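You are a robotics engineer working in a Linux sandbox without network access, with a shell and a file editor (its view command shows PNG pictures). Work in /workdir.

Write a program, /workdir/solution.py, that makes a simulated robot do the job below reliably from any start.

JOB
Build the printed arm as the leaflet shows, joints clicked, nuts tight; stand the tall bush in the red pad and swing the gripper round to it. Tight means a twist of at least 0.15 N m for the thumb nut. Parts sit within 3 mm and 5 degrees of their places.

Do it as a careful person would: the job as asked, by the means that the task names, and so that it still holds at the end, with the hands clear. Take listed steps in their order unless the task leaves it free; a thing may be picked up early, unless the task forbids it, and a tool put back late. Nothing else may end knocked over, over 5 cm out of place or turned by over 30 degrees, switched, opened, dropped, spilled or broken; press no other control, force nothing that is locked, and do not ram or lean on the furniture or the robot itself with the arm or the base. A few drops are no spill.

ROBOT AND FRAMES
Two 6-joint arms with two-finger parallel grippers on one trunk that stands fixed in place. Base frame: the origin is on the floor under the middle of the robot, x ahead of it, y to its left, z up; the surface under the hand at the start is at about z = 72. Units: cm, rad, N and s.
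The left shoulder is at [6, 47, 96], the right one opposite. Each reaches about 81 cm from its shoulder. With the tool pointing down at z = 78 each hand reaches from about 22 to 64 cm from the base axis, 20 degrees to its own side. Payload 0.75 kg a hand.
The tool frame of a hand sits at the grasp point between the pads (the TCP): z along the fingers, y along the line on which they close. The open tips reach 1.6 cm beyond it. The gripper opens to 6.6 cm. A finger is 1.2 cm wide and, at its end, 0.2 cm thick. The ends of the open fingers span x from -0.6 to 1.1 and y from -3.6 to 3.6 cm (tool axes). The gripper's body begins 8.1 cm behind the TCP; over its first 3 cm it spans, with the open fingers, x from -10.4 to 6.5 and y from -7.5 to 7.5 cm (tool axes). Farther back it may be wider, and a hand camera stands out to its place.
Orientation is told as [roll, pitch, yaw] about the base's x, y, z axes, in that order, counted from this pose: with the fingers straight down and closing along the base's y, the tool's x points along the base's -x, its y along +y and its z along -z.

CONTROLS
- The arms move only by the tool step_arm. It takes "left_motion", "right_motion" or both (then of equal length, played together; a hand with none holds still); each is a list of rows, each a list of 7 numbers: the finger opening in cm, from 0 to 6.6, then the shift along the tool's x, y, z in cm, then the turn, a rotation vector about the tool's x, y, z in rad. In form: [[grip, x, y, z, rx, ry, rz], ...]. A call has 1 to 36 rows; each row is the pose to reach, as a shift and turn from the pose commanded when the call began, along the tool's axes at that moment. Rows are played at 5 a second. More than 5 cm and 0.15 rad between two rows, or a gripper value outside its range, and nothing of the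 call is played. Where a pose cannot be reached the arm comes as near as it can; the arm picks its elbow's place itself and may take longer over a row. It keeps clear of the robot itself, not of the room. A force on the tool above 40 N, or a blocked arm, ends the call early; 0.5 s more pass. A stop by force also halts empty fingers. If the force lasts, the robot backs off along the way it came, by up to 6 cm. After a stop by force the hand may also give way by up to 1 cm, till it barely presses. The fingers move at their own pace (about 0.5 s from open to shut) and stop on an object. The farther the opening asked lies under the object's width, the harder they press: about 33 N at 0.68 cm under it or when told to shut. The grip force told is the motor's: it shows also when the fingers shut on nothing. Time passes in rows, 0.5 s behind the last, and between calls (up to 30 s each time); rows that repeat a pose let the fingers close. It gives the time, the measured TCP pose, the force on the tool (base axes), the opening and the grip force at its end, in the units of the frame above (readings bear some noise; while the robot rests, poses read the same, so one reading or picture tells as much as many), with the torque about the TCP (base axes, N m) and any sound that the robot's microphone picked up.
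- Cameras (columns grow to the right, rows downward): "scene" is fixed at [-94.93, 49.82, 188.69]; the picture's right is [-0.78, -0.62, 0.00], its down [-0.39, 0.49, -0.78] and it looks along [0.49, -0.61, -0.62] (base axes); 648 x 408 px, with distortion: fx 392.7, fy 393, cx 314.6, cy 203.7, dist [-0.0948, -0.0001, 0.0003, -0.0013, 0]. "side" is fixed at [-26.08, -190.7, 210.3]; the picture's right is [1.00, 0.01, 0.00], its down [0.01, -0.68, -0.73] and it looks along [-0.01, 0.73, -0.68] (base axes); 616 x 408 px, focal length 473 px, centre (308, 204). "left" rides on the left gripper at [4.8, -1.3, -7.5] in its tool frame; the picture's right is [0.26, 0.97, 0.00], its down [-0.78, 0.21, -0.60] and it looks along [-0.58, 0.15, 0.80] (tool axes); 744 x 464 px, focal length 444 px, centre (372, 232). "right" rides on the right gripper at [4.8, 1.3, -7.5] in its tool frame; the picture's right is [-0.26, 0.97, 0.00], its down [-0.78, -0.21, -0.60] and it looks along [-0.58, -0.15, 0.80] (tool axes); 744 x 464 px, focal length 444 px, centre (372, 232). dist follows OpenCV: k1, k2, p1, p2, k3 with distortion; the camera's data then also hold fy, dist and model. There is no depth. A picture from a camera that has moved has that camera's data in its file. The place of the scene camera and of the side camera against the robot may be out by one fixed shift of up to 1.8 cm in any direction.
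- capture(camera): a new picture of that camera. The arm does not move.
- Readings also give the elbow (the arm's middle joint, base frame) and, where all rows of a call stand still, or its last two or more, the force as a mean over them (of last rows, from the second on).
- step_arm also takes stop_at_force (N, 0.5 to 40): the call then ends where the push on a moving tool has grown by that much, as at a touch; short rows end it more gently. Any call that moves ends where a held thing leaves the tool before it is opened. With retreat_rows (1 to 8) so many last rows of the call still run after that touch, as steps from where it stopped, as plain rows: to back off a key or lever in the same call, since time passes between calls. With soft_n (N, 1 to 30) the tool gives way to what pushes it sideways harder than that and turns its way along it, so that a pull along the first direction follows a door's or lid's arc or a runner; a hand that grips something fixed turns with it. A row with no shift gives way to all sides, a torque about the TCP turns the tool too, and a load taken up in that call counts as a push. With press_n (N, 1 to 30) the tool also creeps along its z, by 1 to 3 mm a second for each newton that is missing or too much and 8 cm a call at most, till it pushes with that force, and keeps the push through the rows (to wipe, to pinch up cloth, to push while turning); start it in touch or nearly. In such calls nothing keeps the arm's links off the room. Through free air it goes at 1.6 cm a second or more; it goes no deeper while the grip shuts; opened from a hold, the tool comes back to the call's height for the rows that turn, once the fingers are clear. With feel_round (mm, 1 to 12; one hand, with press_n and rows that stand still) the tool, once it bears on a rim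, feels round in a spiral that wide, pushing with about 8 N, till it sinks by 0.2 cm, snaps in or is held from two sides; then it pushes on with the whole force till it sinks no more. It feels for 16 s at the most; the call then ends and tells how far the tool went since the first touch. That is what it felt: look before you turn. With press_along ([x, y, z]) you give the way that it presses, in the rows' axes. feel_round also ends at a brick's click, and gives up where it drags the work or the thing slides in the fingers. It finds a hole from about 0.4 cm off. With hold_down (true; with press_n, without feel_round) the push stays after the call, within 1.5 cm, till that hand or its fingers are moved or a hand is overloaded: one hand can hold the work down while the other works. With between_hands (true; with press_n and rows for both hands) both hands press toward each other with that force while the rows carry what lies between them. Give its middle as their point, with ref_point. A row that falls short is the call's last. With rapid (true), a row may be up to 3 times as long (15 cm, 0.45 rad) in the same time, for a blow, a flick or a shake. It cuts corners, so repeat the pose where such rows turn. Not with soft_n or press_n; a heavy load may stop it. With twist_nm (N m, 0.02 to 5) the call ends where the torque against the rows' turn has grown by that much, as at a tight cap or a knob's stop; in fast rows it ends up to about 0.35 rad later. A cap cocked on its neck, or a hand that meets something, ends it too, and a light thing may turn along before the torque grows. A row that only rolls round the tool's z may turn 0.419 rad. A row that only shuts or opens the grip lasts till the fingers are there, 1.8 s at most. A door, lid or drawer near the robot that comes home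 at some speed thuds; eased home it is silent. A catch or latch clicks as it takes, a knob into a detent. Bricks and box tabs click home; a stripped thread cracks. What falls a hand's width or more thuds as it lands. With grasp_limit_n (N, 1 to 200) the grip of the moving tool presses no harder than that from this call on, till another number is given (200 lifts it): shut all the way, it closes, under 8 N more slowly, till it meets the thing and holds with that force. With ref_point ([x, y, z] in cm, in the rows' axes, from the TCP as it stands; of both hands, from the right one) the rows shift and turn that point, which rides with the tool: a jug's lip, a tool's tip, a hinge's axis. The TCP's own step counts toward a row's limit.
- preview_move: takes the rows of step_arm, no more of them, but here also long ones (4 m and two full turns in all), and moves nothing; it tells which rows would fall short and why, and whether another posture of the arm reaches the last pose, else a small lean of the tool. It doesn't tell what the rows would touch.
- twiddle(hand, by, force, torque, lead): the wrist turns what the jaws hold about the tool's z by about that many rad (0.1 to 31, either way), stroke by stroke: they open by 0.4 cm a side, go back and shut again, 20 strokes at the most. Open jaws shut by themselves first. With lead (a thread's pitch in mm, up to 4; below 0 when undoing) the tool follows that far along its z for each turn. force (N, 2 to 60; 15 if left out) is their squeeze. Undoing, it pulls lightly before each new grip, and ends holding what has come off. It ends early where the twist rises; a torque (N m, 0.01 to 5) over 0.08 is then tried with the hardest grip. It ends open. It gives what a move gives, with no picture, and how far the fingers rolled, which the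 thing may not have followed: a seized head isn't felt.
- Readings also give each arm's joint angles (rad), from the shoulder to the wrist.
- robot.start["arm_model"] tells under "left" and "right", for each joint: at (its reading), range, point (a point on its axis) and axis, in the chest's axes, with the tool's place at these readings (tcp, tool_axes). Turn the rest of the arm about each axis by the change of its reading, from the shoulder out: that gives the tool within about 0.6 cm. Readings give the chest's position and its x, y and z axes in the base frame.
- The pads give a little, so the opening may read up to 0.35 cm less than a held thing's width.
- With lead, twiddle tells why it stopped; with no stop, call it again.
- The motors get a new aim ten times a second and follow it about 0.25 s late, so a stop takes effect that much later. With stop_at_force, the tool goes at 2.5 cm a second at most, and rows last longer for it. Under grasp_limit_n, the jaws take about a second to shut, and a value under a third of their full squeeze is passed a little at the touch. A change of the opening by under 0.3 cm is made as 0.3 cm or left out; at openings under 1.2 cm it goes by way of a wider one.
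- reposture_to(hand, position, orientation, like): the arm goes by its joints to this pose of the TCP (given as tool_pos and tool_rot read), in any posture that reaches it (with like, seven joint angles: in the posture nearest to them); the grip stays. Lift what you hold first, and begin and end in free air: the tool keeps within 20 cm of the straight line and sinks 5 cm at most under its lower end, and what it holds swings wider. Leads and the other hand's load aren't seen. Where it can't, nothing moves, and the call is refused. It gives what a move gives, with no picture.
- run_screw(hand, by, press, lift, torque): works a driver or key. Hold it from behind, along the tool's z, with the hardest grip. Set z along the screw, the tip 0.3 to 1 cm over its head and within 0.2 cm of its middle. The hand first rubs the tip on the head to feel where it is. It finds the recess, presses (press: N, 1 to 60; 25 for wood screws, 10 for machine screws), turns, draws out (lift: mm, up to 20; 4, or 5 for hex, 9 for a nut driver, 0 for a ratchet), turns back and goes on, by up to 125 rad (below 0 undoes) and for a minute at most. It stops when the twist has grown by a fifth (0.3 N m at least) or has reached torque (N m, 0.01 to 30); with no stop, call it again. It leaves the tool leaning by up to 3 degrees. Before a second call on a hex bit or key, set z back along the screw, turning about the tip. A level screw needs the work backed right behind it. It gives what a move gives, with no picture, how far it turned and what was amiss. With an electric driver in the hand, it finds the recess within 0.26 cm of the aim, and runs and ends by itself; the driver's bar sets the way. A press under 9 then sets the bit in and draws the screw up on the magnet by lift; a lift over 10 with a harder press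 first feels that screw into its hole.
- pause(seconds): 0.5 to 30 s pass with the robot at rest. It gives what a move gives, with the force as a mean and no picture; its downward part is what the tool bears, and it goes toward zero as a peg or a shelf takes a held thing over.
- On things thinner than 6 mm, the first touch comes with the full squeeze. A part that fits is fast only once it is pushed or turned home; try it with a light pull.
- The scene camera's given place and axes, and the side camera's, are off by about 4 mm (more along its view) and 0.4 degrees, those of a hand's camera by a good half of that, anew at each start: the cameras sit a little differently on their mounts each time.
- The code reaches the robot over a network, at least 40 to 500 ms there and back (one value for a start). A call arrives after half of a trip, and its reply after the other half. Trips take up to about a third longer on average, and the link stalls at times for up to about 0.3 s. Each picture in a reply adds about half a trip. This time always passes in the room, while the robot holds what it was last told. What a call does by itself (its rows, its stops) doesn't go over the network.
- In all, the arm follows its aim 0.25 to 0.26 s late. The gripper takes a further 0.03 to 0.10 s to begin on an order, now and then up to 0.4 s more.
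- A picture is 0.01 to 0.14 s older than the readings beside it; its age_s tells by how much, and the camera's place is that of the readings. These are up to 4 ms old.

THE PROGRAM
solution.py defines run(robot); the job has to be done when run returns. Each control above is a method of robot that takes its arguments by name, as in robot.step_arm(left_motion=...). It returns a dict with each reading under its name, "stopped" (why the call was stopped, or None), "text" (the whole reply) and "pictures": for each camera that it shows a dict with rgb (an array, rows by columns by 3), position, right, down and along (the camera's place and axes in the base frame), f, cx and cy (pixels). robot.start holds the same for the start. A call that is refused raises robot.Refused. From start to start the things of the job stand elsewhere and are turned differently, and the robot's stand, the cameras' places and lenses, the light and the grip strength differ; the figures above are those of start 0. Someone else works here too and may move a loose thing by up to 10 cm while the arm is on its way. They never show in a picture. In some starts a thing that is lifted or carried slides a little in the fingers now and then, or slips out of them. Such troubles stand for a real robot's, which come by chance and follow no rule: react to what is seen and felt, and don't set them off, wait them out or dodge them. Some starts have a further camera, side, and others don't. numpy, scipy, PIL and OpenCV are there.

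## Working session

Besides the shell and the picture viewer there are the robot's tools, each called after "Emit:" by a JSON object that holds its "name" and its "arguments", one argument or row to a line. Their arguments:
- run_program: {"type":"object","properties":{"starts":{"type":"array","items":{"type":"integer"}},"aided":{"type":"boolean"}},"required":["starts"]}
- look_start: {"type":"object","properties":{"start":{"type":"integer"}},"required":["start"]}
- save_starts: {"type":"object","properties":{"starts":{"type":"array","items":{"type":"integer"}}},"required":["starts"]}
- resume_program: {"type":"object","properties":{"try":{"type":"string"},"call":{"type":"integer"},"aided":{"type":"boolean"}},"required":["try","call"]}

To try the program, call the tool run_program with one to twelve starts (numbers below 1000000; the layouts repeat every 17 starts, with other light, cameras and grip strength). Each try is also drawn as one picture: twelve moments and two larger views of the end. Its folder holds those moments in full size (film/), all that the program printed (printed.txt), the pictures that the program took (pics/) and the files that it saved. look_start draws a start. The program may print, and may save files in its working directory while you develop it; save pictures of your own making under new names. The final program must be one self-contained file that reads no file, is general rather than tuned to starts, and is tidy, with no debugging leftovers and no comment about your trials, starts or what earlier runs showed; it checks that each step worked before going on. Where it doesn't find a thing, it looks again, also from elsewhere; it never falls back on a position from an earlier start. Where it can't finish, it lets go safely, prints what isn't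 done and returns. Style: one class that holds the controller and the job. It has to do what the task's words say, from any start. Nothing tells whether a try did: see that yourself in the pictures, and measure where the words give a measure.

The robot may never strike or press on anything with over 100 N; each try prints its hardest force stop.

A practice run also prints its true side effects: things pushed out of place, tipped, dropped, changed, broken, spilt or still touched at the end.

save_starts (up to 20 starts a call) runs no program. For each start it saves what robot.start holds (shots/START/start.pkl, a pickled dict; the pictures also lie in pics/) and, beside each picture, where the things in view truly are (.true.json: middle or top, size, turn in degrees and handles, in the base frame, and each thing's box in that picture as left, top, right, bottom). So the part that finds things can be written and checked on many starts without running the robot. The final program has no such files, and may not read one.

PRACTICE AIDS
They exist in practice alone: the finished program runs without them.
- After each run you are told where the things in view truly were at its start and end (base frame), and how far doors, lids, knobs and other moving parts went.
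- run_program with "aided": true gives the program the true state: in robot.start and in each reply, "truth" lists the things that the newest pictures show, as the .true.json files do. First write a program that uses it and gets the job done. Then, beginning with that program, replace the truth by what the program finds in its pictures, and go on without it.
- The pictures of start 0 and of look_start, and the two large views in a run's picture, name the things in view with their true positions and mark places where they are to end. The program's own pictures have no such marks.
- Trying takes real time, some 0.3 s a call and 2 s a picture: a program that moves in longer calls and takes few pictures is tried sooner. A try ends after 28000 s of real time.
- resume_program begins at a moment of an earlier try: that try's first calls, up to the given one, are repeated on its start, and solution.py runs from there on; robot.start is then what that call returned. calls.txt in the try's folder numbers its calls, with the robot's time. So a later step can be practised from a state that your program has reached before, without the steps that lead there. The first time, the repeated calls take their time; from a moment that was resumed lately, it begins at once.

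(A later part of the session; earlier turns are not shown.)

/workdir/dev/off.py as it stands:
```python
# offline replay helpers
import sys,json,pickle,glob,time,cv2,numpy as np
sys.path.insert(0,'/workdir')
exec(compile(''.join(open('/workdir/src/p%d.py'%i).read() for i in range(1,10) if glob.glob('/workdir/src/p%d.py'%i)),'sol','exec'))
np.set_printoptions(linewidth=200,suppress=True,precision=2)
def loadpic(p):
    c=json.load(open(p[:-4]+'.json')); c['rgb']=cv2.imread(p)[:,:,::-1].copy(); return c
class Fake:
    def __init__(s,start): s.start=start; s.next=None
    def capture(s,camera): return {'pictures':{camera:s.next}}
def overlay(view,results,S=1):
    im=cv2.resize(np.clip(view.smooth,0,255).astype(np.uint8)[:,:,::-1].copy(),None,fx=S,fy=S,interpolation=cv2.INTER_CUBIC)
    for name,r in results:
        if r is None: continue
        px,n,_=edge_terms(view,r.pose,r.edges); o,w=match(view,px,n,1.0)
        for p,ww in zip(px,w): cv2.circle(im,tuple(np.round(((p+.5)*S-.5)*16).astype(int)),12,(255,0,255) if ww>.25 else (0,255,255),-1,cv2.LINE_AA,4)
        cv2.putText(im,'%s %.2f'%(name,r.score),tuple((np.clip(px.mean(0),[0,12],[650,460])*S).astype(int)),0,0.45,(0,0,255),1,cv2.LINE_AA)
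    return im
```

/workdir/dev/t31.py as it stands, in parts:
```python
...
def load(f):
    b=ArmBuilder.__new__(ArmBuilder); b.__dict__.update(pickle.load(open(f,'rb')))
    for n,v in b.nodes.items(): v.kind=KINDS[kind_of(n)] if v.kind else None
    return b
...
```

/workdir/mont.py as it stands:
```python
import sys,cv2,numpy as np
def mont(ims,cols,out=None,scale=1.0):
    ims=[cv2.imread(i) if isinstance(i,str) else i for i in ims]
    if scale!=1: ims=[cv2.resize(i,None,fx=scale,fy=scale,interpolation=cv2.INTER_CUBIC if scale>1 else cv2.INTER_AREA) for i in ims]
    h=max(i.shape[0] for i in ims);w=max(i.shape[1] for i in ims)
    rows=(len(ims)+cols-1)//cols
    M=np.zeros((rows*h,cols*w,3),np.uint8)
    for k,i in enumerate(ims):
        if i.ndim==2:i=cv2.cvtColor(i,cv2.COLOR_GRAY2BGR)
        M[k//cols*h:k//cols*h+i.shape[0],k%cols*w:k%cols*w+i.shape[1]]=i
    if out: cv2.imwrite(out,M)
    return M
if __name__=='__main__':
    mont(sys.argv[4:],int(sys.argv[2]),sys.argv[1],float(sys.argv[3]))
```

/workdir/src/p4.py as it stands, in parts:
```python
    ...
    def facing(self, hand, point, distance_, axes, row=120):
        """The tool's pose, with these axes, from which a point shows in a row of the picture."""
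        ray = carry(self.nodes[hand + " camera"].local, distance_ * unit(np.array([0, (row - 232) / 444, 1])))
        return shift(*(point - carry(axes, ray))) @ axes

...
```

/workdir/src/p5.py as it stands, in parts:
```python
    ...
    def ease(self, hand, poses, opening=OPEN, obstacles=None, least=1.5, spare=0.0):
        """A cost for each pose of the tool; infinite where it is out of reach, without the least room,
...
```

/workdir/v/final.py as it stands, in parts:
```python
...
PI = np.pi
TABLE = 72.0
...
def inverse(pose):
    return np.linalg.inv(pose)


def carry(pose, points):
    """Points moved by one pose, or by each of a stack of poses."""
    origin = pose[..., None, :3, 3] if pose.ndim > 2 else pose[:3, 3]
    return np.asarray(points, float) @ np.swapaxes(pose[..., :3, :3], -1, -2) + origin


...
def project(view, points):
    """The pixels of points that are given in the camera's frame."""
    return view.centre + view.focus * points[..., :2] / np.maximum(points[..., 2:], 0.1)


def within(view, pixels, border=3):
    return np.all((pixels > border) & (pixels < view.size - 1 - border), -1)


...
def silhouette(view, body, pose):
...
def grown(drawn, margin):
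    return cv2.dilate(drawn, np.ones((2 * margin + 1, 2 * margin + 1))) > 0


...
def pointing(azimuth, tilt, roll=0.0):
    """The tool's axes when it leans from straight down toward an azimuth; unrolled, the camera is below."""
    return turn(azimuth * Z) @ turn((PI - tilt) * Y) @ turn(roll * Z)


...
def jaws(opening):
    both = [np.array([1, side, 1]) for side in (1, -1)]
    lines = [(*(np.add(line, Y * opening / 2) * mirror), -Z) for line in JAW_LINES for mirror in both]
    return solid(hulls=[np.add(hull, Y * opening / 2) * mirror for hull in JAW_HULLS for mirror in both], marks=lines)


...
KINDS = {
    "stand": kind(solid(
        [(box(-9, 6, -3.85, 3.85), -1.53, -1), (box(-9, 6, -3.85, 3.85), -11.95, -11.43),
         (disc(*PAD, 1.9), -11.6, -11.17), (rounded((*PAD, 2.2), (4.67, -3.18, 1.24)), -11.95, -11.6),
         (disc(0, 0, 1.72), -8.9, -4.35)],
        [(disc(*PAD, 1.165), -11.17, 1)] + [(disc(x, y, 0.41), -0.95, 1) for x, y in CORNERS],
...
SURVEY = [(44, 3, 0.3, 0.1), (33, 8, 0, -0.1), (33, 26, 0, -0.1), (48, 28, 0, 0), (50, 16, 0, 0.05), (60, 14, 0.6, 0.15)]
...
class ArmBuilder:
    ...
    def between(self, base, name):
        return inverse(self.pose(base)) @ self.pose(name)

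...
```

```bash
cd /workdir && sed -n 278,375p src/p6.py; grep -n "SURVEY" -A4 src/p2.py; cat dev/t59.py; cat dev/final.py; cat dev/sub.py
```

```text
        def off():
            return norm(carry(self.pose(hand), PINCH) - carry(poses()[0], PINCH))

        self.trace2(task, "strokes %s %.0f %s" % (hand, np.degrees(tilt), np.degrees(azimuths[[0, -1]])))
        self.park(hand)
        helper = self.steady(OTHER[hand], poses()) if task.parent == "bracket" else self.park(OTHER[hand])
        lean = 0 if helper else LEAN
        for count in range(int(30 * PI / np.ptp(azimuths))):
            if astray:
                self.travel(hand, shift(z=2.5) @ poses()[0], NUT_OPENING, insist=not helper)
                self.watch(task)
                self.advance(hand, poses()[0], PINCH, -Z)
                rest = arm.rest
            elif count % 4 == 0 or free:
                self.watch(task)
            height, end, misses, near = self.miss(task)[2], 0, misses + 1, off() < 0.45
            if near:
                self.grip(hand, 0)
            if abs(arm.opening - 2.07) < 0.2:
                staged, misses = bool(free) or height < 0.17, 0
                twists, end, carried = self.stroke(task, poses(), rest, *((3, lean) if staged else (len(azimuths) - 1, lean / 3)))
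                if staged and len(free) < 3:
                    free.append(np.mean(twists))
                hard = carried < 0 or carried and helper or staged and np.mean(twists) > np.mean(free) + TWIST
                firm = firm + 1 if hard and height < 0.08 else 0
                sunk = PITCH * (azimuths[0] - azimuths[end]) / 2 / PI
                beyond = beyond + sunk if height < 0.04 else 0
                node.local = node.local @ shift(z=-np.clip(height, 0, sunk))
                self.loosen(name, [0, 0, 0.01, 0, 0, 0])
                if staged:
                    self.grip(hand, NUT_OPENING)
                if carried and not helper:
                    self.swivel(carried, 0.4 * carried)
                    self.watch(task)
            elif misses > 2 and arm.opening < 1.2:
                self.lose(name)
                raise Setback(f"the {task.kind} has come off its stud")
            elif misses > 5:
                raise Setback(f"the jaws keep missing the {task.kind}")
            else:
                self.swivel(0, 0.1)
            self.jostle(task, 0.5)
            if firm == 2 or beyond > 1.5 * PITCH:
                break
            self.sweep(hand, poses()[end::-1], rest, None, 1.8, NUT_OPENING)
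            rest, astray = (rest + arm.rest) / 2, off() > 0.35 or near and not end
            self.trace2(task, "back %.1f firm %d" % (10 * off(), firm))
            if astray:
                self.glide(hand, shift(z=2) @ self.pose(hand))
        self.glide(hand, shift(z=3) @ self.pose(hand), grip=NUT_OPENING)
        if helper:
            self.leave_column(helper)
        self.loosen(name, [0, 0, 0.1, 0, 0, 0])
        for clamped in ("clamp", "motor") if task.parent == "bracket" else ():
            self.put(clamped, "bracket", self.nodes[clamped].seat, [0.04, 0.04, 0.05, 0.015, 0.015, 0.015])
        self.watch(task)
        self.trace2(task, "looked")
        if not (firm == 2 or beyond > 1.5 * PITCH) or self.miss(task)[2] > 0.12:
            raise Setback(f"the {task.kind} isn't tight")

    # -------------------------------------------------------------- swinging the arm

    def swung(self, angle, pose):
        """A pose, turned about the hub's axis."""
        return self.pose("hub") @ turn(angle * Z) @ inverse(self.pose("hub")) @ pose

    def column_grips(self, hand):
        """The ways in which a hand can hold the column, with their costs and the tool's poses."""
        grasps = [grasp for grasp in grasps_of("column") if grasp.width > 2 and grasp.tilt > 0.9]
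        tools = np.array([self.pose("column") @ grasp.pose for grasp in grasps])
        obstacles = self.obstacles(["column"])
        costs = self.ease_at_work(hand, tools, 5.0, obstacles, tools @ shift(z=-APPROACH)) + self.ease(hand, tools, 5.0, obstacles, 0.2, 0.11) / 4
        return [Record(hand=hand, grasp=grasp, tool=tool, cost=cost) for grasp, tool, cost in zip(grasps, tools, costs) if cost < np.inf]

    def take_column(self, grip):
        self.park(OTHER[grip.hand])
        self.travel(grip.hand, grip.tool @ shift(z=-APPROACH), grip.grasp.opening)
        self.watch(Record(name="column", parent="foot"), [grip.hand])
        self.close_on(grip.hand, "column", grip.grasp)
        self.swivel(0, 0.03)

    def leave_column(self, grip):
        self.grip(grip.hand, grip.grasp.opening)
        self.glide(grip.hand, self.pose(grip.hand) @ shift(z=-APPROACH))
        self.swivel(0, 0.02)

    def turning_grip(self, angle):
        """The grip on the column that turns it farthest toward an angle; its span tells how far."""
        fixed = self.obstacles([name for name in self.things() if self.borne(name)])
        grips, angles = self.column_grips("left") + self.column_grips("right"), np.sign(angle) * np.arange(0, abs(angle) + 0.15, 0.07)
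        for grip in grips:
            costs = self.ease(grip.hand, [self.swung(share, grip.tool) for share in angles], 5.0, fixed, 0.5, 0.11)
            grip.span = abs(angles[np.argmax(np.r_[costs[1:], np.inf] == np.inf)])
        if not grips:
            raise RuntimeError("no way to turn the hub")
        return min(grips, key=lambda grip: grip.cost - 20 * grip.span)

349:SURVEY = [(44, 3, 0.3, 0.1), (33, 8, 0, -0.1), (33, 26, 0, -0.1), (48, 28, 0, 0), (50, 16, 0, 0.05), (60, 14, 0.6, 0.15)]
350-APPROACH, HOVER, REGRASP = 6.0, 2.0, 3.0
351-THREAD, PITCH, TWIST, LEAN, DRAG, NUT_OPENING = 0.62, 0.08, 0.13, 25.0, 0.35, 3.0
from t31 import *
import glob
for f in sorted(glob.glob('/workdir/runs/044*/log.txt')+glob.glob('/workdir/runs/038*/log.txt')):
    c=[l.split()[0] for l in open(f) if 'CHECKPOINT survey' in l][0]
    b=load(f.replace('log.txt','ck/%s.pkl'%c))
    if b.missing() or int(c)>40: print(f,c,b.missing())
# builds the self-contained program: python dev/final.py OUT
import re,sys,ast
s=''.join(open('/workdir/src/p%d.py'%n).read() for n in range(1,7))
s=re.sub(r'    def (trace\d?|report)\(self[^\n]*\n        pass\n\n','',s)
s=re.sub(r'^ *self\.(trace\d?|report)\([^\n]*\n','',s,flags=re.M)
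ast.parse(s); assert 'trace' not in s and 'report' not in s
open(sys.argv[1],'w').write(s); print(len(s.split('\n')),'lines')
def sub(f,a,b,n=1):
    f='/workdir/src/%s.py'%f if '/' not in f else f
    p=open(f).read(); assert p.count(a)>=1,(f,a); open(f,'w').write(p.replace(a,b) if n==0 else p.replace(a,b,n))
def cut(f,a,b,new):
    f='/workdir/src/%s.py'%f if '/' not in f else f
    p=open(f).read(); i=p.index(a); j=p.index(b,i) if b else len(p); open(f,'w').write(p[:i]+new+p[j:])
```

```bash
cd /workdir && cat src/p4.py; cat dev/harness.py dev/main.py
```

```text
    # -------------------------------------------------------------- moving

    def listen(self, reply):
        self.sounds |= {sound for sound in ("snap", "pop", "thud") if sound in reply["text"]}
        return reply

    def take(self, reply):
        for hand, arm in self.arms.items():
            self.moved(hand, tool_reading(reply, hand), joint_reading(reply, hand))
            arm.opening = max(0.0, reply[hand + "_grip_width"])
        return self.listen(reply)

    def lead(self, hand):
        """How far the command of each joint lies ahead of its reading."""
        arm = self.arms[hand]
        return backward(arm.shoulder, arm.aim, arm.joints) - arm.joints

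    def play(self, hand, poses, grip=None, touching=False, **options):
        """Commands the tool through poses.

        way tells to which side of its friction each joint is loaded, and rest is the lead of its
        command that would hold it in the middle.
        """
        arm = self.arms[hand]
        grips = np.broadcast_to(arm.grip if grip is None else grip, len(poses))
        rows = [[float(g), *map(float, twist_of(inverse(arm.aim) @ pose))] for g, pose in zip(grips, poses)]
        for step in np.diff(along(arm.shoulder, [arm.aim, *poses], arm.joints), axis=0):
            arm.way = np.clip(arm.way + step / FRICTION, -1, 1)
        reply = self.take(self.robot.step_arm(**{hand + "_motion": rows}, **options))
        arm.grip, arm.aim = grips[-1], poses[-1]
        astray = norm(tool_reading(reply, hand)[:3, 3] - arm.aim[:3, 3]) > 6 and not touching and not reply["stopped"]
        if reply["stopped"] or astray:
            arm.aim, arm.rest, arm.way = tool_reading(reply, hand), DROOP, np.clip(-DROOP / FRICTION, -1, 1)
        elif "out of reach" in reply["text"]:
            arm.aim, reply["stopped"] = forward(arm.shoulder, arm.joints + arm.rest + arm.way * FRICTION), "out of reach"
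        elif not touching:
            arm.rest = np.clip(self.lead(hand) - arm.way * FRICTION, DROOP - 0.035, DROOP + 0.035)
        for name in self.held(hand):
            if "left the tool" in reply["text"] or arm.opening < max(arm.width - 0.6, 0.15):
                self.lose(name)
                raise Setback(f"the {kind_of(name)} slipped out of the {hand} hand")
        if astray:
            raise Setback(f"the {hand} arm didn't get where it was sent")
        return reply

    def follow(self, hand, corners, pace=1.0, grip=None, **options):
        """Commands the joints along straight lines through corners, starting and ending gently."""
        arm = self.arms[hand]
        path = densify([backward(arm.shoulder, arm.aim, arm.joints), *corners], 0.02)
        poses = chain(arm.shoulder, path)[-1]
        steps = np.array([twist_of(step) for step in inverse(poses[:-1]) @ poses[1:]])
        cost = np.max([norm(steps[:, :3], axis=1) / 4, norm(steps[:, 3:], axis=1) / 0.125,
                       np.abs(np.diff(path, axis=0)).max(1) / 0.2], 0)
        cost = np.r_[0, np.cumsum(cost + 1e-9)] / pace
        count = int(cost[-1] + min(2, 3 * cost[-1])) + 1
        speeds = np.minimum(np.minimum(np.arange(count) + 1, count - np.arange(count)), 3)
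        marks = cost[-1] * np.cumsum(speeds) / speeds.sum()
        poses = chain(arm.shoulder, np.array([np.interp(marks, cost, angles) for angles in path.T]).T)[-1]
        if grip is not None and grip != arm.grip:
            poses = np.r_[[arm.aim], poses]
        for part in np.array_split(poses, 1 + (len(poses) - 1) // 35):
            reply = self.play(hand, part, grip, **options)
            if reply["stopped"]:
                break
        return reply

    def reading_for(self, hand, joints):
        return joints - self.bend(hand, joints - self.bend(hand, joints))

    def obstacles(self, skip=()):
        """The things that no hand holds."""
        names = [name for name in self.things() if name not in skip and self.root(name) not in self.arms]
        return [(PLATFORM, HERE)] + [(self.nodes[name].kind.body, self.pose(name)) for name in names]

    def held(self, hand):
        return [name for name in self.things() if self.nodes[name].parent == hand]

    def load(self, hand):
        """What a hand holds, with its pose in the tool's frame."""
        return [(self.nodes[name].kind.body, self.between(hand, name)) for name in self.held(hand)]

    def room(self, hand, joints, obstacles, opening=None, load=(), enough=2.5):
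        """For a stack of true joint angles, the arm's least distance from the table and from obstacles."""
        frames = chain(self.arms[hand].shoulder, joints)
        opening = self.arms[hand].opening if opening is None else opening
        parts = [(jaws(round(opening, 1)), frames[-1], 0.0), (palm(hand), frames[-1], 0.6), (LINK, frames[3], 1.0)]
        room = np.full(len(frames[0]), enough)
        for body, poses, spare in parts + [(body, frames[-1] @ held, 0.0) for body, held in load]:
            room = np.minimum(room, carry(poses, body.corners)[..., 2].min(1) - TABLE - spare)
            middles = carry(poses, [body.centre])[:, 0]
            for other, place in obstacles:
                if norm(middles - carry(place, other.centre), axis=1).min() < body.radius + other.radius + enough:
                    room = np.minimum(room, gaps(body, inverse(place) @ poses, other, enough + spare) - spare)
        return room

    def other_arm(self, hand):
        other = OTHER[hand]
        return self.arm_bodies(other) + [(body, self.pose(other) @ held) for body, held in self.load(other)]

    def route(self, hand, goal, opening):
        """Corners of a free way to true joint angles, or None."""
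        shoulder, start = self.arms[hand].shoulder, self.joints(hand)
        obstacles, load = self.obstacles() + self.other_arm(hand), self.load(hand)
        ends = [forward(shoulder, joints) for joints in (start, goal)]
        least = self.room(hand, np.array([start, goal]), obstacles, opening, load)

        @lru_cache(maxsize=None)
        def free(first, last, slope):
            path = densify([first, last], 0.04)
            places = chain(shoulder, path)[-1][:, :3, 3]
            needed = [room - 0.2 + slope * norm(places - end[:3, 3], axis=1) for room, end in zip(least, ends)]
            return np.all(self.room(hand, path, obstacles, opening, load) >= np.minimum(np.min(needed, 0), 11 * slope))

        def exits(pose, joints, slope):
            away = [shift(z=rise) @ pose @ shift(z=-back) for rise, back in ((0, 7), (7, 0), (8, 8), (16, 5), (24, 12), (12, 18))]
            away += [shift(*6 * unit(np.array(way))) @ pose for way in product((-1, 0, 1), (-1, 0, 1), (0.2, 1)) if slope < 0.2]
            return [joints] + [q for q in (backward(shoulder, pose, joints) for pose in away) if slack(q) > 0]

        high = [[], [backward(shoulder, parked(hand))], [(start + goal) / 2 + [0, -0.45, 0.1, 0, 0, 0]]]
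        for slope in (0.2, 0.12, 0.06):
            ways = [[start, a, *via, b, goal] for a in exits(ends[0], start, slope) for b in exits(ends[1], goal, slope) for via in high]
            for way in sorted(ways, key=lambda way: norm(np.diff(way, axis=0) * TRAVEL, axis=1).sum()):
                legs = list(zip(map(tuple, way), map(tuple, way[1:])))
                if all(free(*leg, slope) for leg in (legs[0], legs[-1], *legs[1:-1])):
                    return way[1:]

    def park(self, hand):
        if norm(self.pose(hand) - parked(hand)) > 5:
            self.travel(hand, parked(hand), insist=False)

    def travel(self, hand, pose, grip=None, insist=True):
        """Goes to a pose by a free way, to within a centimetre or so; the jaws open fully only where there is room."""
        arm = self.arms[hand]
        goal = backward(arm.shoulder, pose)
        if grip == OPEN:
            ends = np.array([self.joints(hand), goal])
            grip = max((OPEN, 4.5, 3.0, arm.grip), key=lambda opening: min(0.5, *self.room(hand, ends, self.obstacles(), opening)))
        opening = arm.opening if grip is None else max(grip, arm.opening)
        way = self.route(hand, goal, opening)
        if way is None and insist:
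            self.park(OTHER[hand])
            way = self.route(hand, goal, opening)
        if way is None:
            raise Setback(f"no free way for the {hand} arm")
        last = [corner for corner in [self.joints(hand), *way] if norm(corner - goal) > 1e-6][-1:] or [goal]
        corners = [self.reading_for(hand, corner) + DROOP for corner in way]
        corners[-1] = corners[-1] + FRICTION * np.clip((goal - last[0]) / 0.02, -1, 1)
        if self.follow(hand, corners, grip=grip)["stopped"]:
            raise Setback(f"the {hand} arm was stopped on its way")
        arm.aim = blend(arm.aim, forward(arm.shoulder, arm.joints + DROOP + arm.way * FRICTION), 0.4)
        arm.rest = self.lead(hand) - arm.way * FRICTION

    def facing(self, hand, point, distance_, axes, row=120):
        """The tool's pose, with these axes, from which a point shows in a row of the picture."""
        ray = carry(self.nodes[hand + " camera"].local, distance_ * unit(np.array([0, (row - 232) / 444, 1])))
        return shift(*(point - carry(axes, ray))) @ axes

    def stride(self, hand, steps, pace, grip=None, push=None, **options):
        """Turns the joints by steps, with the command of each ahead by its friction.

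        push is a force and its point, for a tool that bears on something on its way.
        """
        arm, corners = self.arms[hand], []
        at, way = arm.joints + arm.rest, arm.way
        for step in steps:
            step = step * ((step * way > 0) | (np.abs(step) > 0.0008))
            way = np.where(step != 0, np.sign(step), way)
            lead = way * FRICTION + (self.strain(hand, at + self.bend(hand, at), *push) if push else 0)
            corners += [at + lead, at + step + lead]
            at = at + step
        return self.follow(hand, corners + [at] * bool(push), pace, grip, touching=bool(push), **options)

    def strain(self, hand, joints, force, point):
        """The lead of each joint's command that makes the tool push with a force at a point."""
        return jacobian(self.arms[hand].shoulder, joints).T @ np.r_[force, np.cross(point, force)] / STIFFNESS

    def glide(self, hand, pose, pace=0.4, grip=None, **options):
        """Goes straight to a nearby pose."""
        now, joints = self.pose(hand), self.joints(hand)
        miss = twist_of(inverse(now) @ pose)
        count = 1 + int(norm(miss[:3]) / 1.5 + norm(miss[3:]) / 0.15)
        path = along(self.arms[hand].shoulder, [blend(now, pose, n / count) for n in range(count + 1)], joints)
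        return self.stride(hand, np.diff(path, axis=0), pace, grip, **options)

    def nudge(self, hand, pose, point):
        """A small step toward a pose, most exact at a point; shoulder and elbow aren't reversed for a trifle."""
        arm, at, weights = self.arms[hand], shift(*point), np.array([1, 1, 1, 7, 7, 7])
        miss = np.r_[weights * twist_of(inverse(at) @ pose @ inverse(self.pose(hand)) @ at), np.zeros(6)]
        rates = np.r_[weights[:, None] * (adjoint(inverse(at)) @ jacobian(arm.shoulder, self.joints(hand))), 2 * np.eye(6)]
        stiff = np.sign(arm.way) * [0, 1, 1, 0, 0, 0]
        step = lsq_linear(rates, miss, (np.where(stiff > 0, 0, -1), np.where(stiff < 0, 0, 1)))
        if step.cost > 0.03:
            step = lsq_linear(rates, miss)
        return self.stride(hand, [step.x], 0.2)

    def advance(self, hand, goal, point, axis, till=0.0, patience=4, wary=False):
        """Steps along an axis that ends at a goal of the tool, till so far from it; False where it stalls.

        The point, in the tool's frame, is the one to keep on the line. If wary, slow headway off the line counts as a stall.
        """
        arm, stalls, nearest = self.arms[hand], 0, np.inf
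        for _ in range(40):
            miss = carry(goal, point) - carry(self.pose(hand), point)
            left, stalls = miss @ axis, stalls + 1
            if left < nearest - max(0.08, 2 * wary * norm(miss - left * axis)):
                stalls, nearest, rest = 0, left, arm.rest
            self.trace(hand, left, miss - left * axis)
            if left < till + 0.06 or stalls >= patience:
                break
            wanted = max(till, left - 0.3) * axis + 0.3 * (miss - left * axis)
            if self.nudge(hand, shift(*-wanted) @ goal, carry(self.pose(hand), point))["stopped"]:
                return False
        arm.rest = rest
        return left < till + 0.06

    def trace(self, *values):
        pass

    def grip(self, hand, opening):
        return self.play(hand, [self.arms[hand].aim] * 2, opening)

    def bear(self, hand, pose, force, point, pace=0.15, **options):
        """Aims for a pose while the tool, which touches something at a point, pushes on it with a force."""
        arm, joints = self.arms[hand], self.joints(hand)
        goal, lead = arm.joints + backward(arm.shoulder, pose, joints) - joints, self.strain(hand, joints, force, point)
        return self.follow(hand, [goal + arm.rest + lead + np.clip(lead, -FRICTION, FRICTION)], pace, touching=True, **options)

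# ---------------------------------------------------------------- dev harness
import pickle, time, os, json, traceback
np.set_printoptions(linewidth=200, suppress=True, precision=2)
class Proxy:
    def __init__(s, robot): s.r=robot; s.n=0; s.t=0; s.start=robot.start; s.Refused=robot.Refused; s.b=None; s.truth=None
    def __getattr__(s, name):
        f=getattr(s.r,name)
        def call(**k):
            s.n+=1; r=f(**k); s.t=r.get('t',s.t)
            if r.get('truth'): s.truth=r['truth']
            extra=[l for l in r['text'].split('\n') if l and not l.startswith(('left_','right_','t:','chest','left joints','right joints','stops so far'))]
            if extra and (name!='capture' or 'heard' in r['text']): s.b.log('   !',name,' | '.join(extra)[:300],[k for k in r if not k.startswith(('left','right')) and k not in('t','text','pictures','stopped','truth','chest position','chest axes')])
            return r
        return call
def overlay(view,results,S=1):
    im=cv2.resize(np.clip(view.rgb,0,255).astype(np.uint8)[:,:,::-1].copy(),None,fx=S,fy=S,interpolation=cv2.INTER_CUBIC)
    for name,r in results:
        if r is None: continue
        px,n,_=edge_terms(view,r.pose,r.edges); o,w=match(view,px,n,1.0)
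        for p,ww in zip(px,w): cv2.circle(im,tuple(np.round(((p+.5)*S-.5)*16).astype(int)),14,(255,0,255) if ww>.25 else (0,255,255),-1,cv2.LINE_AA,4)
        cv2.putText(im,'%s %.2f'%(name,r.score),tuple((np.clip(px.mean(0),[0,12],[650,460])*S).astype(int)),0,0.5,(0,0,255),1,cv2.LINE_AA)
    return im
_view_of=view_of
def view_of(p):
    v=_view_of(p); v.rgb=np.asarray(p['rgb']); v.res=[]; return v
class Dev(ArmBuilder):
    def log(s,*a):
        with open('log.txt','a') as f: print('%d %.0f'%(s.robot.n,s.robot.t),*a,file=f)
    def report(s,view,name,r):
        if r is not None: view.res.append((name,r))
    def snap(s,hand):
        s.flush(); v=super().snap(hand); v.n=s.robot.n; s.last=v; return v
    def flush(s):
        v=getattr(s,'last',None); s.last=None
        if v is not None and v.res:
            os.makedirs('ov',exist_ok=True); cv2.imwrite('ov/%04d.jpg'%v.n,overlay(v,v.res,2),[1,88])
            with open('fits.txt','a') as f: print(v.n,v.hand,'; '.join('%s %.2f n%d sc%.1f su%.1f'%(n,r.score,len(r.edges),r.scatter,r.surprise) for n,r in v.res),file=f)
    def save(s,tag=''):
        s.flush(); d={k:v for k,v in s.__dict__.items() if k not in('robot','last')}
        d['nodes']={n:Record(**{**v.__dict__,'kind':bool(v.kind)}) for n,v in s.nodes.items()}
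        d['arms']={n:Record(**{**a.__dict__,'view':Record(centre=a.view.centre,focus=a.view.focus,size=a.view.size)}) for n,a in s.arms.items()}
        os.makedirs('ck',exist_ok=True); pickle.dump(d,open('ck/%d.pkl'%s.robot.n,'wb')); s.log('CHECKPOINT',tag)
def dev_builder(robot):
    P=Proxy(robot); cfg=[l.split() for l in open('/workdir/dev/resume.txt') if l.strip()]
    when=lambda c:[float(l.split()[1]) for l in open('/workdir/runs/%s/log.txt'%c[0]) if l.startswith(c[1]+' ') and 'CHECKPOINT' in l][0]
    cfg=cfg and min(cfg,key=lambda c:abs(when(c)-robot.start['t']))
    if cfg and robot.start.get('t',1)>0:
        b=Dev.__new__(Dev); b.__dict__.update(pickle.load(open('/workdir/runs/%s/ck/%s.pkl'%tuple(cfg[:2]),'rb'))); b.robot=P; P.n=int(cfg[1])
        for n,v in b.nodes.items(): v.kind=KINDS[kind_of(n)] if v.kind else None
        b.resumed=True
        for k,v in dict(sounds=set(),failures=Counter(),rests={n:[KINDS[kind_of(n)].rest] for n in NAMES}).items(): b.__dict__.setdefault(k,v)
    else: b=Dev(P); b.resumed=False
    P.b=b
    return b
def _play(s,hand,poses,grip=None,touching=False,**o):
    before=s.arms[hand].joints; r=ArmBuilder.play(s,hand,poses,grip,touching,**o)
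    with open('leads.txt','a') as f: print(json.dumps([s.robot.n,hand,bool(touching),len(s.load(hand)),len(poses),list(s.arms[hand].joints),list(s.arms[hand].joints-before),list(s.lead(hand)),list(s.arms[hand].rest)]),file=f)
    return r
Dev.play=_play
def _trace(s,hand,left,side): s.log('     adv %.1f'%(left*10),side*10,'rest',(s.arms[hand].rest*1000).round(0))
Dev.trace=_trace

def _tru(b,near):
    t=min(b.robot.truth,key=lambda t:norm(np.subtract(t['centre'],near))) if b.robot.truth else None
    return '' if not t else '%s y%s t%s'%(t['centre'],t.get('yaw'),t.get('tilt'))
def _trace2(s,task,tag,r=None):
    extra=''
    if r: extra='F %s'%np.round(r[task.hand+'_force'])
    elif tag in('above','looked','released','leaning'): extra='sd %s hub %.1f %s'%((np.sqrt(np.diag(s.doubt_between(task.parent,task.name)))*[10,10,10,57,57,57]).round(1),np.degrees(twist_of(inverse(HUB_START)@s.between('stand','hub'))[5]),_tru(s,carry(s.pose(task.name),s.nodes[task.name].kind.body.centre)))
    if tag=='plan': G=grasps_of(task.kind); extra='%s to %s %.1f '%(task.name,task.parent,task.cost)+' '.join('%s w%.1f t%d r%d%s'%(h,G[n].width,np.degrees(G[n].tilt),G[n].roll,'' if p is None else ' @%s'%p[:3,3].round()) for h,n,p in task.holds)
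    if tag=='picked': extra='open %.2f inhand %s'%(s.arms[task.hand].opening,(twist_of(grasps_of(task.kind)[task.holds[-1][1]].pose@s.between(task.hand,task.name))*[10,10,10,57,57,57]).round(1))
    if tag.startswith('back'): extra=_tru(s,s.pose(task.name)[:3,3])
    m='' if tag.startswith(('plan','picked')) else (s.miss(task)*[10,10,10,57,57,57]).round(1)
    s.log(' ',tag,m,extra)
    if tag in('picked','released'): s.phase=tag; s.save(tag+' '+task.name)
Dev.trace2=_trace2
def _trace3(s,e): s.log('  SETBACK' if isinstance(e,Exception) else '  NOTE',e)
Dev.trace3=_trace3
def run(robot):
    b=dev_builder(robot); t0=time.time()
    cfg=dict(l.split('=') for l in open('/workdir/dev/cfg.txt').read().split())
    try:
        if not b.resumed: b.survey(NAMES,True); b.done=0; b.phase=None; b.save('survey')
        if b.done==0 and not b.phase: b.persist(b.gather)
        if b.phase=='picked':
            try: (b.lay if b.task.parent=='table' else b.insert)(b.task)
            except Setback as e: b.trace3(e); b.persist(b.recover)
        while b.done<int(cfg.get('till',16)):
            if not b.phase: b.task=None; b.failures.clear()
            try:
                if b.done not in eval(cfg.get('skip','()')): b.persist(b.mount,STEPS[b.done])
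            except RuntimeError as e:
                b.log('FAILED',e)
                if 'nut' not in STEPS[b.done].kind: raise
                b.persist(b.recover)
            b.done+=1; b.phase=None; b.save('step %d real %.0f cpu %.0f'%(b.done,time.time()-t0,time.process_time()))
        if b.done==16: b.persist(b.serve); b.log('ALL DONE')
    except Exception: b.log(traceback.format_exc()[-900:])
    try: b.persist(b.recover)
    except Exception: b.log(traceback.format_exc()[-900:])
    b.flush()
```

```bash
cd /workdir && ls runs/044_start115/pics | head -30; head -12 runs/044_start115/fits.txt | cut -c1-250; grep -n "CHECKPOINT" runs/044_start115/log.txt | head -3; sed -n 150,322p src/p3.py
```

```text
000_left.json
000_left.png
000_right.json
000_right.png
000_scene.json
000_scene.png
000_side.json
000_side.png
003_right.json
003_right.png
006_right.json
006_right.png
009_right.json
009_right.png
011_right.json
011_right.png
014_right.json
014_right.png
016_right.json
016_right.png
020_left.json
020_left.png
023_left.json
023_left.png
026_left.json
026_left.png
028_left.json
028_left.png
031_left.json
031_left.png
3 right right 0.83 n122 sc9.3 su1.2; stand? 0.61 n373 sc15.7 su2.1; finger? 0.74 n174 sc4.9 su0.8; body? 0.69 n278 sc4.8 su0.4; cap? 0.63 n76 sc3.2 su0.9
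5 right stand 0.65 n298 sc4.3 su0.7; hub 0.33 n350 sc1.0 su1.0; body 0.67 n237 sc0.9 su0.5; cap 0.67 n76 sc0.4 su0.5; leaflet? 0.86 n200 sc8.0 su2.3; bush? 0.74 n120 sc3.6 su0.4; upper arm? 0.68 n343 sc3.7 su0.4
7 right body 0.69 n270 sc6.9 su0.7; finger 1 0.64 n186 sc1.0 su0.9; bush 0.81 n80 sc1.2 su0.4; finger? 0.71 n177 sc4.1 su0.5; forearm? 0.71 n362 sc4.8 su0.3
9 right stand 0.54 n30 sc6.3 su0.5; forearm 0.74 n359 sc4.1 su0.5; upper arm 0.68 n230 sc1.0 su0.5; finger 1 0.68 n96 sc0.8 su0.7; cap 0.64 n48 sc1.0 su0.9
11 right stand 0.67 n89 sc4.9 su0.5; forearm 0.77 n320 sc1.5 su0.3; upper arm 0.72 n340 sc0.5 su0.3; body 0.62 n80 sc0.7 su0.7; finger 1 0.74 n130 sc0.5 su0.3; cap 0.69 n58 sc0.4 su0.4
13 right stand 0.63 n79 sc5.9 su0.3; upper arm 0.75 n295 sc1.6 su0.2
16 left left 0.85 n121 sc9.4 su1.4; stand 0.60 n342 sc44.0 su1.9; hub 0.33 n348 sc0.6 su0.6; body 0.64 n92 sc1.4 su0.4; brass nut? 0.60 n97 sc3.6 su0.4; brass nut? 0.59 n90 sc3.8 su0.8
18 left stand 0.60 n278 sc4.0 su1.1; hub 0.37 n349 sc0.6 su0.6; body 0.73 n33 sc1.0 su0.6; brass nut 2 0.64 n91 sc0.7 su0.7; black nut? 0.69 n95 sc3.2 su0.3; black nut? 0.67 n90 sc3.6 su0.2; foot? 0.65 n391 sc2.9 su0.5
20 left stand 0.53 n40 sc6.6 su1.1; foot 0.68 n378 sc5.4 su0.7; black nut 2 0.63 n76 sc1.9 su1.3; black nut 1 0.63 n78 sc0.8 su0.7; brass nut 2 0.68 n90 sc0.5 su0.6; brass nut 1 0.64 n90 sc0.7 su0.4; column? 0.60 n266 sc3.0 su4.4; bracket? 0.52 n353 
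22 left stand 0.50 n38 sc4.9 su0.9; foot 0.68 n328 sc4.1 su0.9; column 0.61 n161 sc1.1 su0.6; bracket 0.54 n354 sc0.8 su0.7; brass nut 2 0.71 n17 sc0.8 su0.7; brass nut 1 0.66 n78 sc0.5 su1.0
24 left stand 0.58 n159 sc4.4 su0.7; foot 0.71 n388 sc0.9 su0.5; column 0.53 n326 sc0.6 su0.6; bracket 0.54 n332 sc0.6 su0.5; brass nut 2 0.69 n70 sc0.6 su0.4; brass nut 1 0.62 n92 sc0.4 su0.4
26 left stand 0.61 n156 sc5.6 su0.9; column 0.62 n274 sc0.9 su0.3; foot 0.90 n20 sc0.7 su0.1; bracket 0.57 n290 sc0.8 su0.4
1:78 113 CHECKPOINT survey
11:109 163 CHECKPOINT picked foot
37:141 201 CHECKPOINT released foot
        kept = np.exp(-norm((joints - arm.joints) * TRAVEL))
        arm.joints = joints
        self.state[slot] *= kept
        self.doubt[slot] *= kept
        self.doubt[:, slot] *= kept
        self.loosen(hand, WANDER * np.sqrt(1 - kept ** 2))

    # -------------------------------------------------------------- looking

    def arm_bodies(self, hand, tool=None):
        """The jaws, the palm and the forearm of a hand, as it stands or at another pose."""
        arm = self.arms[hand]
        tool, joints = (self.pose(hand), self.joints(hand)) if tool is None else (tool, backward(arm.shoulder, tool))
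        return [(jaws(round(arm.opening, 1)), tool), (palm(hand), tool), (LINK, chain(arm.shoulder, joints)[3][0])]

    def snap(self, hand):
        """A new picture, with a mask of what no arm covers."""
        view, arm = view_of(self.listen(self.robot.capture(camera=hand))["pictures"][hand]), self.arms[hand]
        self.moved(hand, view.told @ inverse(arm.mount), arm.joints)
        view.hand, view.camera, arm.view = hand, hand + " camera", view
        view.free = ~grown(silhouette(view, jaws(round(arm.opening, 1)), self.between(view.camera, hand)), 6)
        return view

    def shown(self, view, body, pose, others, most=420):
        """The edges of a body that show; its pose and the others' count in the camera's frame."""
        edges = outline_from(body, inverse(pose)[:3, 3], most)
        points = carry(pose, edges[:, :3])
        keep = within(view, project(view, points), 6) & (points[:, 2] > 2)
        for other, place, margin in others:
            if keep.any():
                back = inverse(place)
                keep[keep] = ~hides(other, carry(back, points[keep]), back[:3, 3], margin)
        return edges[keep]

    def blockers(self, camera, hand, without=None):
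        """All that may hide something from a hand's camera at a pose, in the camera's frame."""
        bodies = [(self.nodes[name].kind.body, self.pose(name), 0.0) for name in self.things() if name != without]
        bodies += [(body, pose, 0.15) for body, pose in self.arm_bodies(OTHER[hand])]
        own = jaws(round(self.arms[hand].opening, 1)), self.between(hand + " camera", hand), 0.06
        return [own] + [(body, inverse(camera) @ pose, margin) for body, pose, margin in bodies]

    def track(self, view, name, slack_=0.0, start=HERE):
        """Fits a thing to a picture, from where it is thought to be."""
        body, camera = self.nodes[name].kind.body, self.pose(view.camera)
        others = self.blockers(camera, view.hand, name)
        result = fit(view, inverse(camera) @ self.pose(name) @ start, lambda pose: self.shown(view, body, pose, others),
                     self.doubt_between(view.camera, name) + np.diag(np.square(slack_) * np.ones(6)))
        if result:
            result.whole = len(result.edges) / max(1, len(outline_from(body, inverse(result.pose)[:3, 3], 420)))
        return result

    def study(self, view, first=()):
        """Learns from all things that a picture shows; gives the score of each that should show."""
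        ranges = {name: carry(self.between(view.camera, name), self.nodes[name].kind.body.centre) for name in self.things()}
        sizes = {name: self.nodes[name].kind.body.radius / norm(at) for name, at in ranges.items()}
        ahead = [name for name, at in ranges.items() if norm(at) < 45 and unit(at)[2] + sizes[name] > 0.7 and name != "leaflet"]
        scores = {}
        for name in sorted(ahead, key=lambda name: (name not in first, -sizes[name])):
            result = self.track(view, name)
            if result:
                scores[name] = result.score
                least = 0.22 if result.scatter < 3 and not self.loose(name) else 0.75 * self.nodes[name].kind.score
                if result.score > least and result.surprise < 6 and (len(result.edges) > 45 or result.scatter < 3):
                    self.learn(view.camera, name, result.pose, result.info, result.pull)
                elif self.loose(name) and len(result.edges) > 60 and result.whole > 0.7:
                    self.nodes[name].lost = True
                self.report(view, name, result)
        return scores

    def borne(self, name):
        """Whether a thing turns with the hub."""
        return name == "hub" or name in self.nodes and self.borne(self.nodes[name].parent)

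    def hub_angle(self):
        return twist_of(inverse(HUB_START) @ self.between("stand", "hub"))[5]

    def swivel(self, angle, sigma):
        """Takes in that the hub has turned by about an angle."""
        angle = np.clip(angle, min(0, -HUB_RANGE - self.hub_angle()), max(0, -self.hub_angle()))
        self.nodes["hub"].local = self.nodes["hub"].local @ turn(angle * Z)
        self.loosen("hub", [0, 0, 0, 0, 0, sigma])

    def find_hub(self, view):
        """Where what the hub bears fits a picture badly, tries the hub at its other angles."""
        names = [name for name in self.things() if self.borne(name) and not self.nodes[name].kind.round]
        hub, before = self.nodes["hub"], self.nodes["hub"].local

        def merit(angle):
            hub.local = before @ turn(angle * Z)
            results = [self.track(view, name, [0.05, 0.05, 0.02, 0.002, 0.002, 0.03]) for name in names]
            hub.local = before
            results = [result for result in results if result]
            return sum(result.score * len(result.edges) for result in results) / (60 + sum(len(result.edges) for result in results))

        here = merit(0)
        if here < GOOD:
            best, angle = max((merit(angle), angle) for angle in np.arange(0, -HUB_RANGE, -0.1) - self.hub_angle())
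            if best > max(GOOD, 1.3 * here):
                self.swivel(angle, 0.06)

    def loose(self, name):
        return self.nodes[name].parent == "table" and name not in ("stand", "leaflet")

    def look(self, hand, first=()):
        return self.study(self.snap(hand), first)

    def report(self, view, name, result):
        pass

    def calibrate(self, view):
        """Learns how the camera sits on its hand from the edges of the jaws."""
        body = jaws(round(self.arms[view.hand].opening, 2))
        result = fit(view, self.between(view.camera, view.hand), lambda pose: self.shown(view, body, pose, []),
                     self.doubt_between(view.camera, view.hand))
        if result and result.score > GOOD:
            self.learn(view.camera, view.hand, result.pose, result.info, result.pull)
            self.arms[view.hand].calibrated = True
        self.report(view, view.hand, result)

    def sightings(self, view, sort, rests):
        """Fits of a sort of thing in those parts of a picture that nothing known takes up."""
        camera = self.pose(view.camera)
        others = self.blockers(camera, view.hand)
        view.unclaimed = np.ones_like(view.free)
        for body, pose, margin in others:
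            mask = view.free if margin else view.unclaimed
            mask &= ~grown(silhouette(view, body, pose), 4)
        axes, found = adjoint(inverse(camera)) @ self.rates(view.camera), []
        for rest in rests:
            for pose in guesses(view, camera, sort, rest):
                back = adjoint(inverse(pose)) @ axes
                flat = adjoint(inverse(rest)) * np.multiply(ON_TABLE, [1, 1, 1, 1, 1, 0.01 if on_end(sort, rest) else 1])
                flat[:, 5] *= min(1, 5 * sort.step / sort.body.radius)
                doubt = anchored(back @ self.doubt @ back.T + flat @ flat.T, pose, sort.spot, sort.step)
                result = fit(view, pose, lambda at: self.shown(view, sort.body, at, others), doubt)
                if result:
                    result.rest = rest
                    found.append(result)
        return found

    def search(self, view, wanted):
        """Looks in a picture for things that are wanted, and enters those that it finds."""
        found = []
        for kind_ in dict.fromkeys(map(kind_of, wanted)):
            rests = max((self.rests[name] for name in wanted if kind_of(name) == kind_), key=len)
            found += [(kind_, result) for result in self.sightings(view, KINDS[kind_], rests)]
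        for kind_, result in sorted(found, key=lambda entry: -entry[1].score):
            sort = KINDS[kind_]
            names = [name for name in wanted if kind_of(name) == kind_ and name not in self.things()]
            shares = stands_out(view, sort, result.pose)
            if (names and result.score > sort.score and np.all(np.greater(shares, (sort.sighted, sort.filled, sort.bare)))
                    and self.vacant(sort.body, self.pose(view.camera) @ result.pose)):
                self.report(view, kind_ + "?", result)
                self.enter(view, names[0], result)
                view.unclaimed &= ~grown(silhouette(view, sort.body, result.pose), 4)

    def vacant(self, body, pose):
        middle = carry(pose, body.pieces[0].mean(0))
        return all(distance(self.nodes[name].kind.body, carry(inverse(self.pose(name)), middle)) > 0.3 for name in self.things())

    def enter(self, view, name, result):
        """Takes a thing that was found on the table into the estimate."""
        sort, rest = KINDS[kind_of(name)], result.rest
        pose = self.between("table", view.camera) @ result.pose @ inverse(rest)
        local = shift(*pose[:2, 3]) @ turn(bearing(pose[:3, 0]) * Z) @ rest
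        if name not in self.nodes:
            self.add(name, "table", local, np.zeros(6), sort)
        self.put(name, "table", local, np.zeros(6))
        self.loosen(name, ON_TABLE * [4, 4, 1, 1, 1, 0.01 if on_end(sort, rest) else 1], inverse(rest))
        if name != "leaflet":
            self.learn(view.camera, name, result.pose, result.info, result.pull)
        if name == "stand":
            self.add("hub", "stand", HUB_START, [0.02, 0.02, 0.02, 0.002, 0.002, 0.03], KINDS["hub"])
```

```bash
cd /workdir && python mont.py v/m.png 3 0.7 runs/044_start115/pics/000_right.png runs/044_start115/pics/003_right.png runs/044_start115/pics/006_right.png runs/044_start115/pics/020_left.png runs/044_start115/pics/023_left.png runs/044_start115/pics/000_left.png; grep -n "clamp" runs/044_start115/fits.txt | head -5 | cut -c1-200
```

```text
44:96 left stand 0.59 n280 sc3.2 su0.5; motor 0.39 n296 sc0.6 su0.7; hub 0.36 n349 sc0.5 su0.6; body 0.79 n16 sc0.7 su0.1; black nut 2 0.69 n92 sc0.6 su0.7; brass nut 2 0.65 n94 sc0.3 su0.2; black nut
81:359 left brass nut 1 0.56 n96 sc7.6 su1.2; stand 0.58 n293 sc2.9 su1.3; column 0.41 n32 sc0.9 su0.4; motor 0.40 n304 sc0.5 su0.8; hub 0.23 n41 sc0.4 su0.2; clamp 0.66 n94 sc0.5 su0.4
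104:537 left column 0.56 n152 sc4.1 su0.6; stand 0.58 n106 sc1.1 su0.7; foot 0.49 n121 sc0.5 su0.7; hub 0.38 n132 sc0.3 su0.4; motor 0.47 n149 sc0.7 su0.6; clamp 0.79 n27 sc0.4 su1.2; brass nut 1 0.53
105:544 left column 0.56 n173 sc5.3 su2.4; stand 0.62 n52 sc2.5 su0.5; foot 0.39 n135 sc0.7 su1.0; hub 0.28 n85 sc0.4 su1.5; motor 0.56 n89 sc0.8 su0.6; clamp 0.72 n115 sc0.6 su0.6; brass nut 1 0.44 n
169:779 right clamp 0.79 n159 sc7.8 su1.3; black nut 2 0.58 n89 sc1.5 su1.3; black nut 1 0.54 n86 sc0.5 su0.4
```

View /workdir/v/m.png

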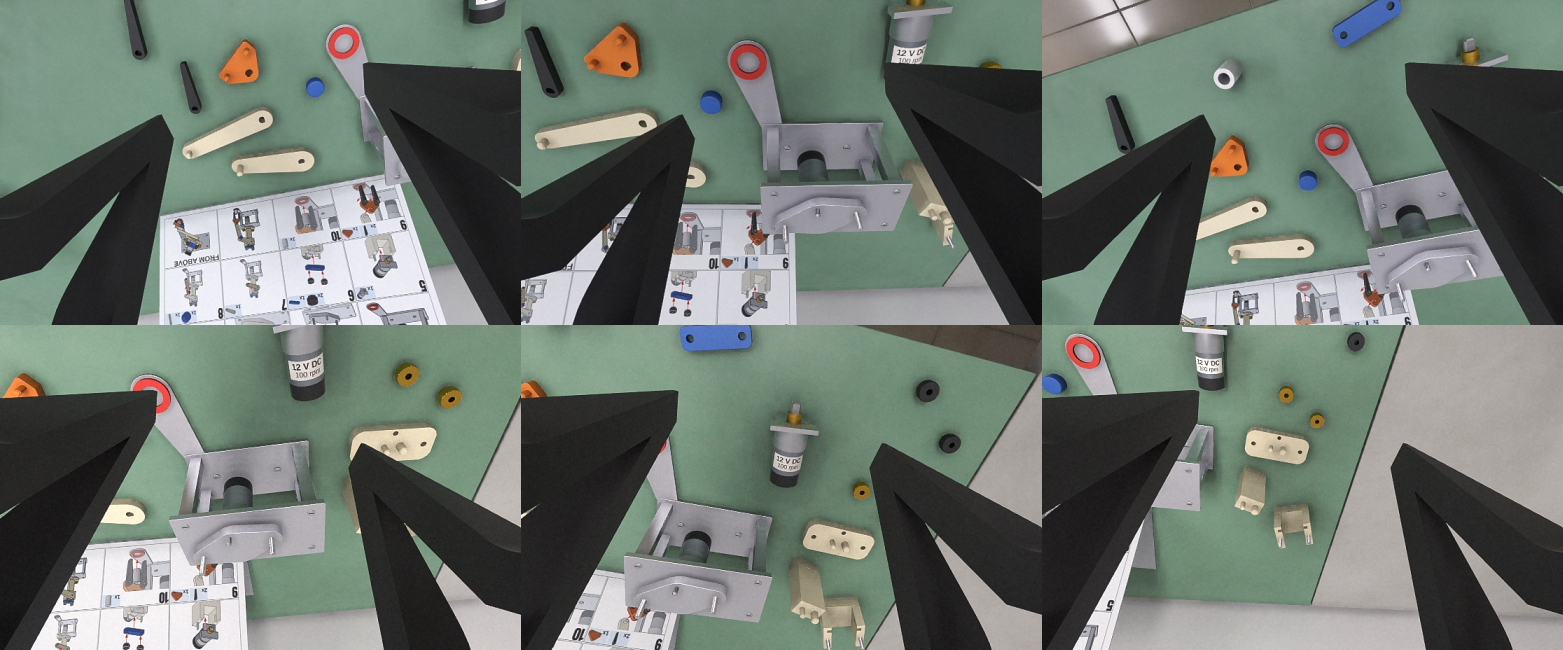

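```bash
cd /workdir/dev && cat t31.py | head -20; cat > t60.py <<'E'
from t31 import *
import glob,sys
b=load('/workdir/runs/044_start115/ck/78.pkl')
def cover(S,laps):
    xs,ys=np.arange(25,64,2),np.arange(42,-45,-2)
    cnt=np.zeros((len(xs),len(ys)),int); n=0
    for lap,(swing,reach) in enumerate(((0,36),(0.5,40),(-0.4,32))):
        if lap not in laps: continue
        for hand,side in (("right",-1),("left",1)):
            v=b.arms[hand].view
            for x,y,az,tilt in S:
                pose=b.facing(hand,np.array([x,side*y,TABLE]),reach,pointing(-side*(az+swing),tilt))
                if b.ease(hand,[pose])[0]==np.inf: print('no',lap,hand,x,y); continue
                n+=1
                cam=pose@b.nodes[hand+' camera'].local
                free=~grown(silhouette(v,jaws(6.6),b.between(hand+' camera',hand)),6)
                free&=~silhouette(v,KINDS['stand'].body,inverse(cam)@b.pose('stand'))
                ring=np.array([[3.3*np.cos(a),3.3*np.sin(a),0] for a in np.arange(8)*PI/4]+[[0,0,0]])
                for i,X_ in enumerate(xs):
                    for j,Y_ in enumerate(ys):
                        p=carry(inverse(cam),ring+[X_,Y_,73]); px=project(v,p)
                        if p[:,2].min()>2 and norm(p[-1])<48 and within(v,px,6).all() and free[px[:,1].astype(int),px[:,0].astype(int)].all(): cnt[i,j]+=1
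    print('views',n)
    for i in range(len(xs))[::-1]: print('%3d'%xs[i],''.join('%s'%('.' if c==0 else min(c,9)) for c in cnt[i]))
    print('    y from 42 to -44')
S0=SURVEY
for S in (S0,eval(sys.argv[1])):
    cover(S,[0]); cover(S,[0,1,2])
E
python t60.py "SURVEY+[(26,4,0,-0.25),(28,36,0,-0.2)]"
```

```text
from off import *
import pickle
def load(f):
    b=ArmBuilder.__new__(ArmBuilder); b.__dict__.update(pickle.load(open(f,'rb')))
    for n,v in b.nodes.items(): v.kind=KINDS[kind_of(n)] if v.kind else None
    return b
if __name__=='__main__':
  for f in('149','160'):
    b=load('/workdir/runs/018_start0/ck/%s.pkl'%f)
    G=b.between('brass nut 1','left'); c=carry(G,jaws(2.1).corners); print(c[np.argsort(c[:,2])[:4]].round(2),np.degrees(np.arccos(-G[2,2])))
    print(b.miss('brass nut 1','foot',shift(-3.7,0,1.2)).round(3), b.pose('brass nut 1')[:3,3],b.pose('foot')[:3,3], b.pose('left')[:3,2])Traceback (most recent call last):
  File "/workdir/dev/t60.py", line 28, in <module>
    cover(S,[0]); cover(S,[0,1,2])
    ~~~~~^^^^^^^
  File "/workdir/dev/t60.py", line 17, in cover
    free&=~silhouette(v,KINDS['stand'].body,inverse(cam)@b.pose('stand'))
numpy._core._exceptions._UFuncOutputCastingError: Cannot cast ufunc 'bitwise_and' output from dtype('uint8') to dtype('bool') with casting rule 'same_kind'
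```

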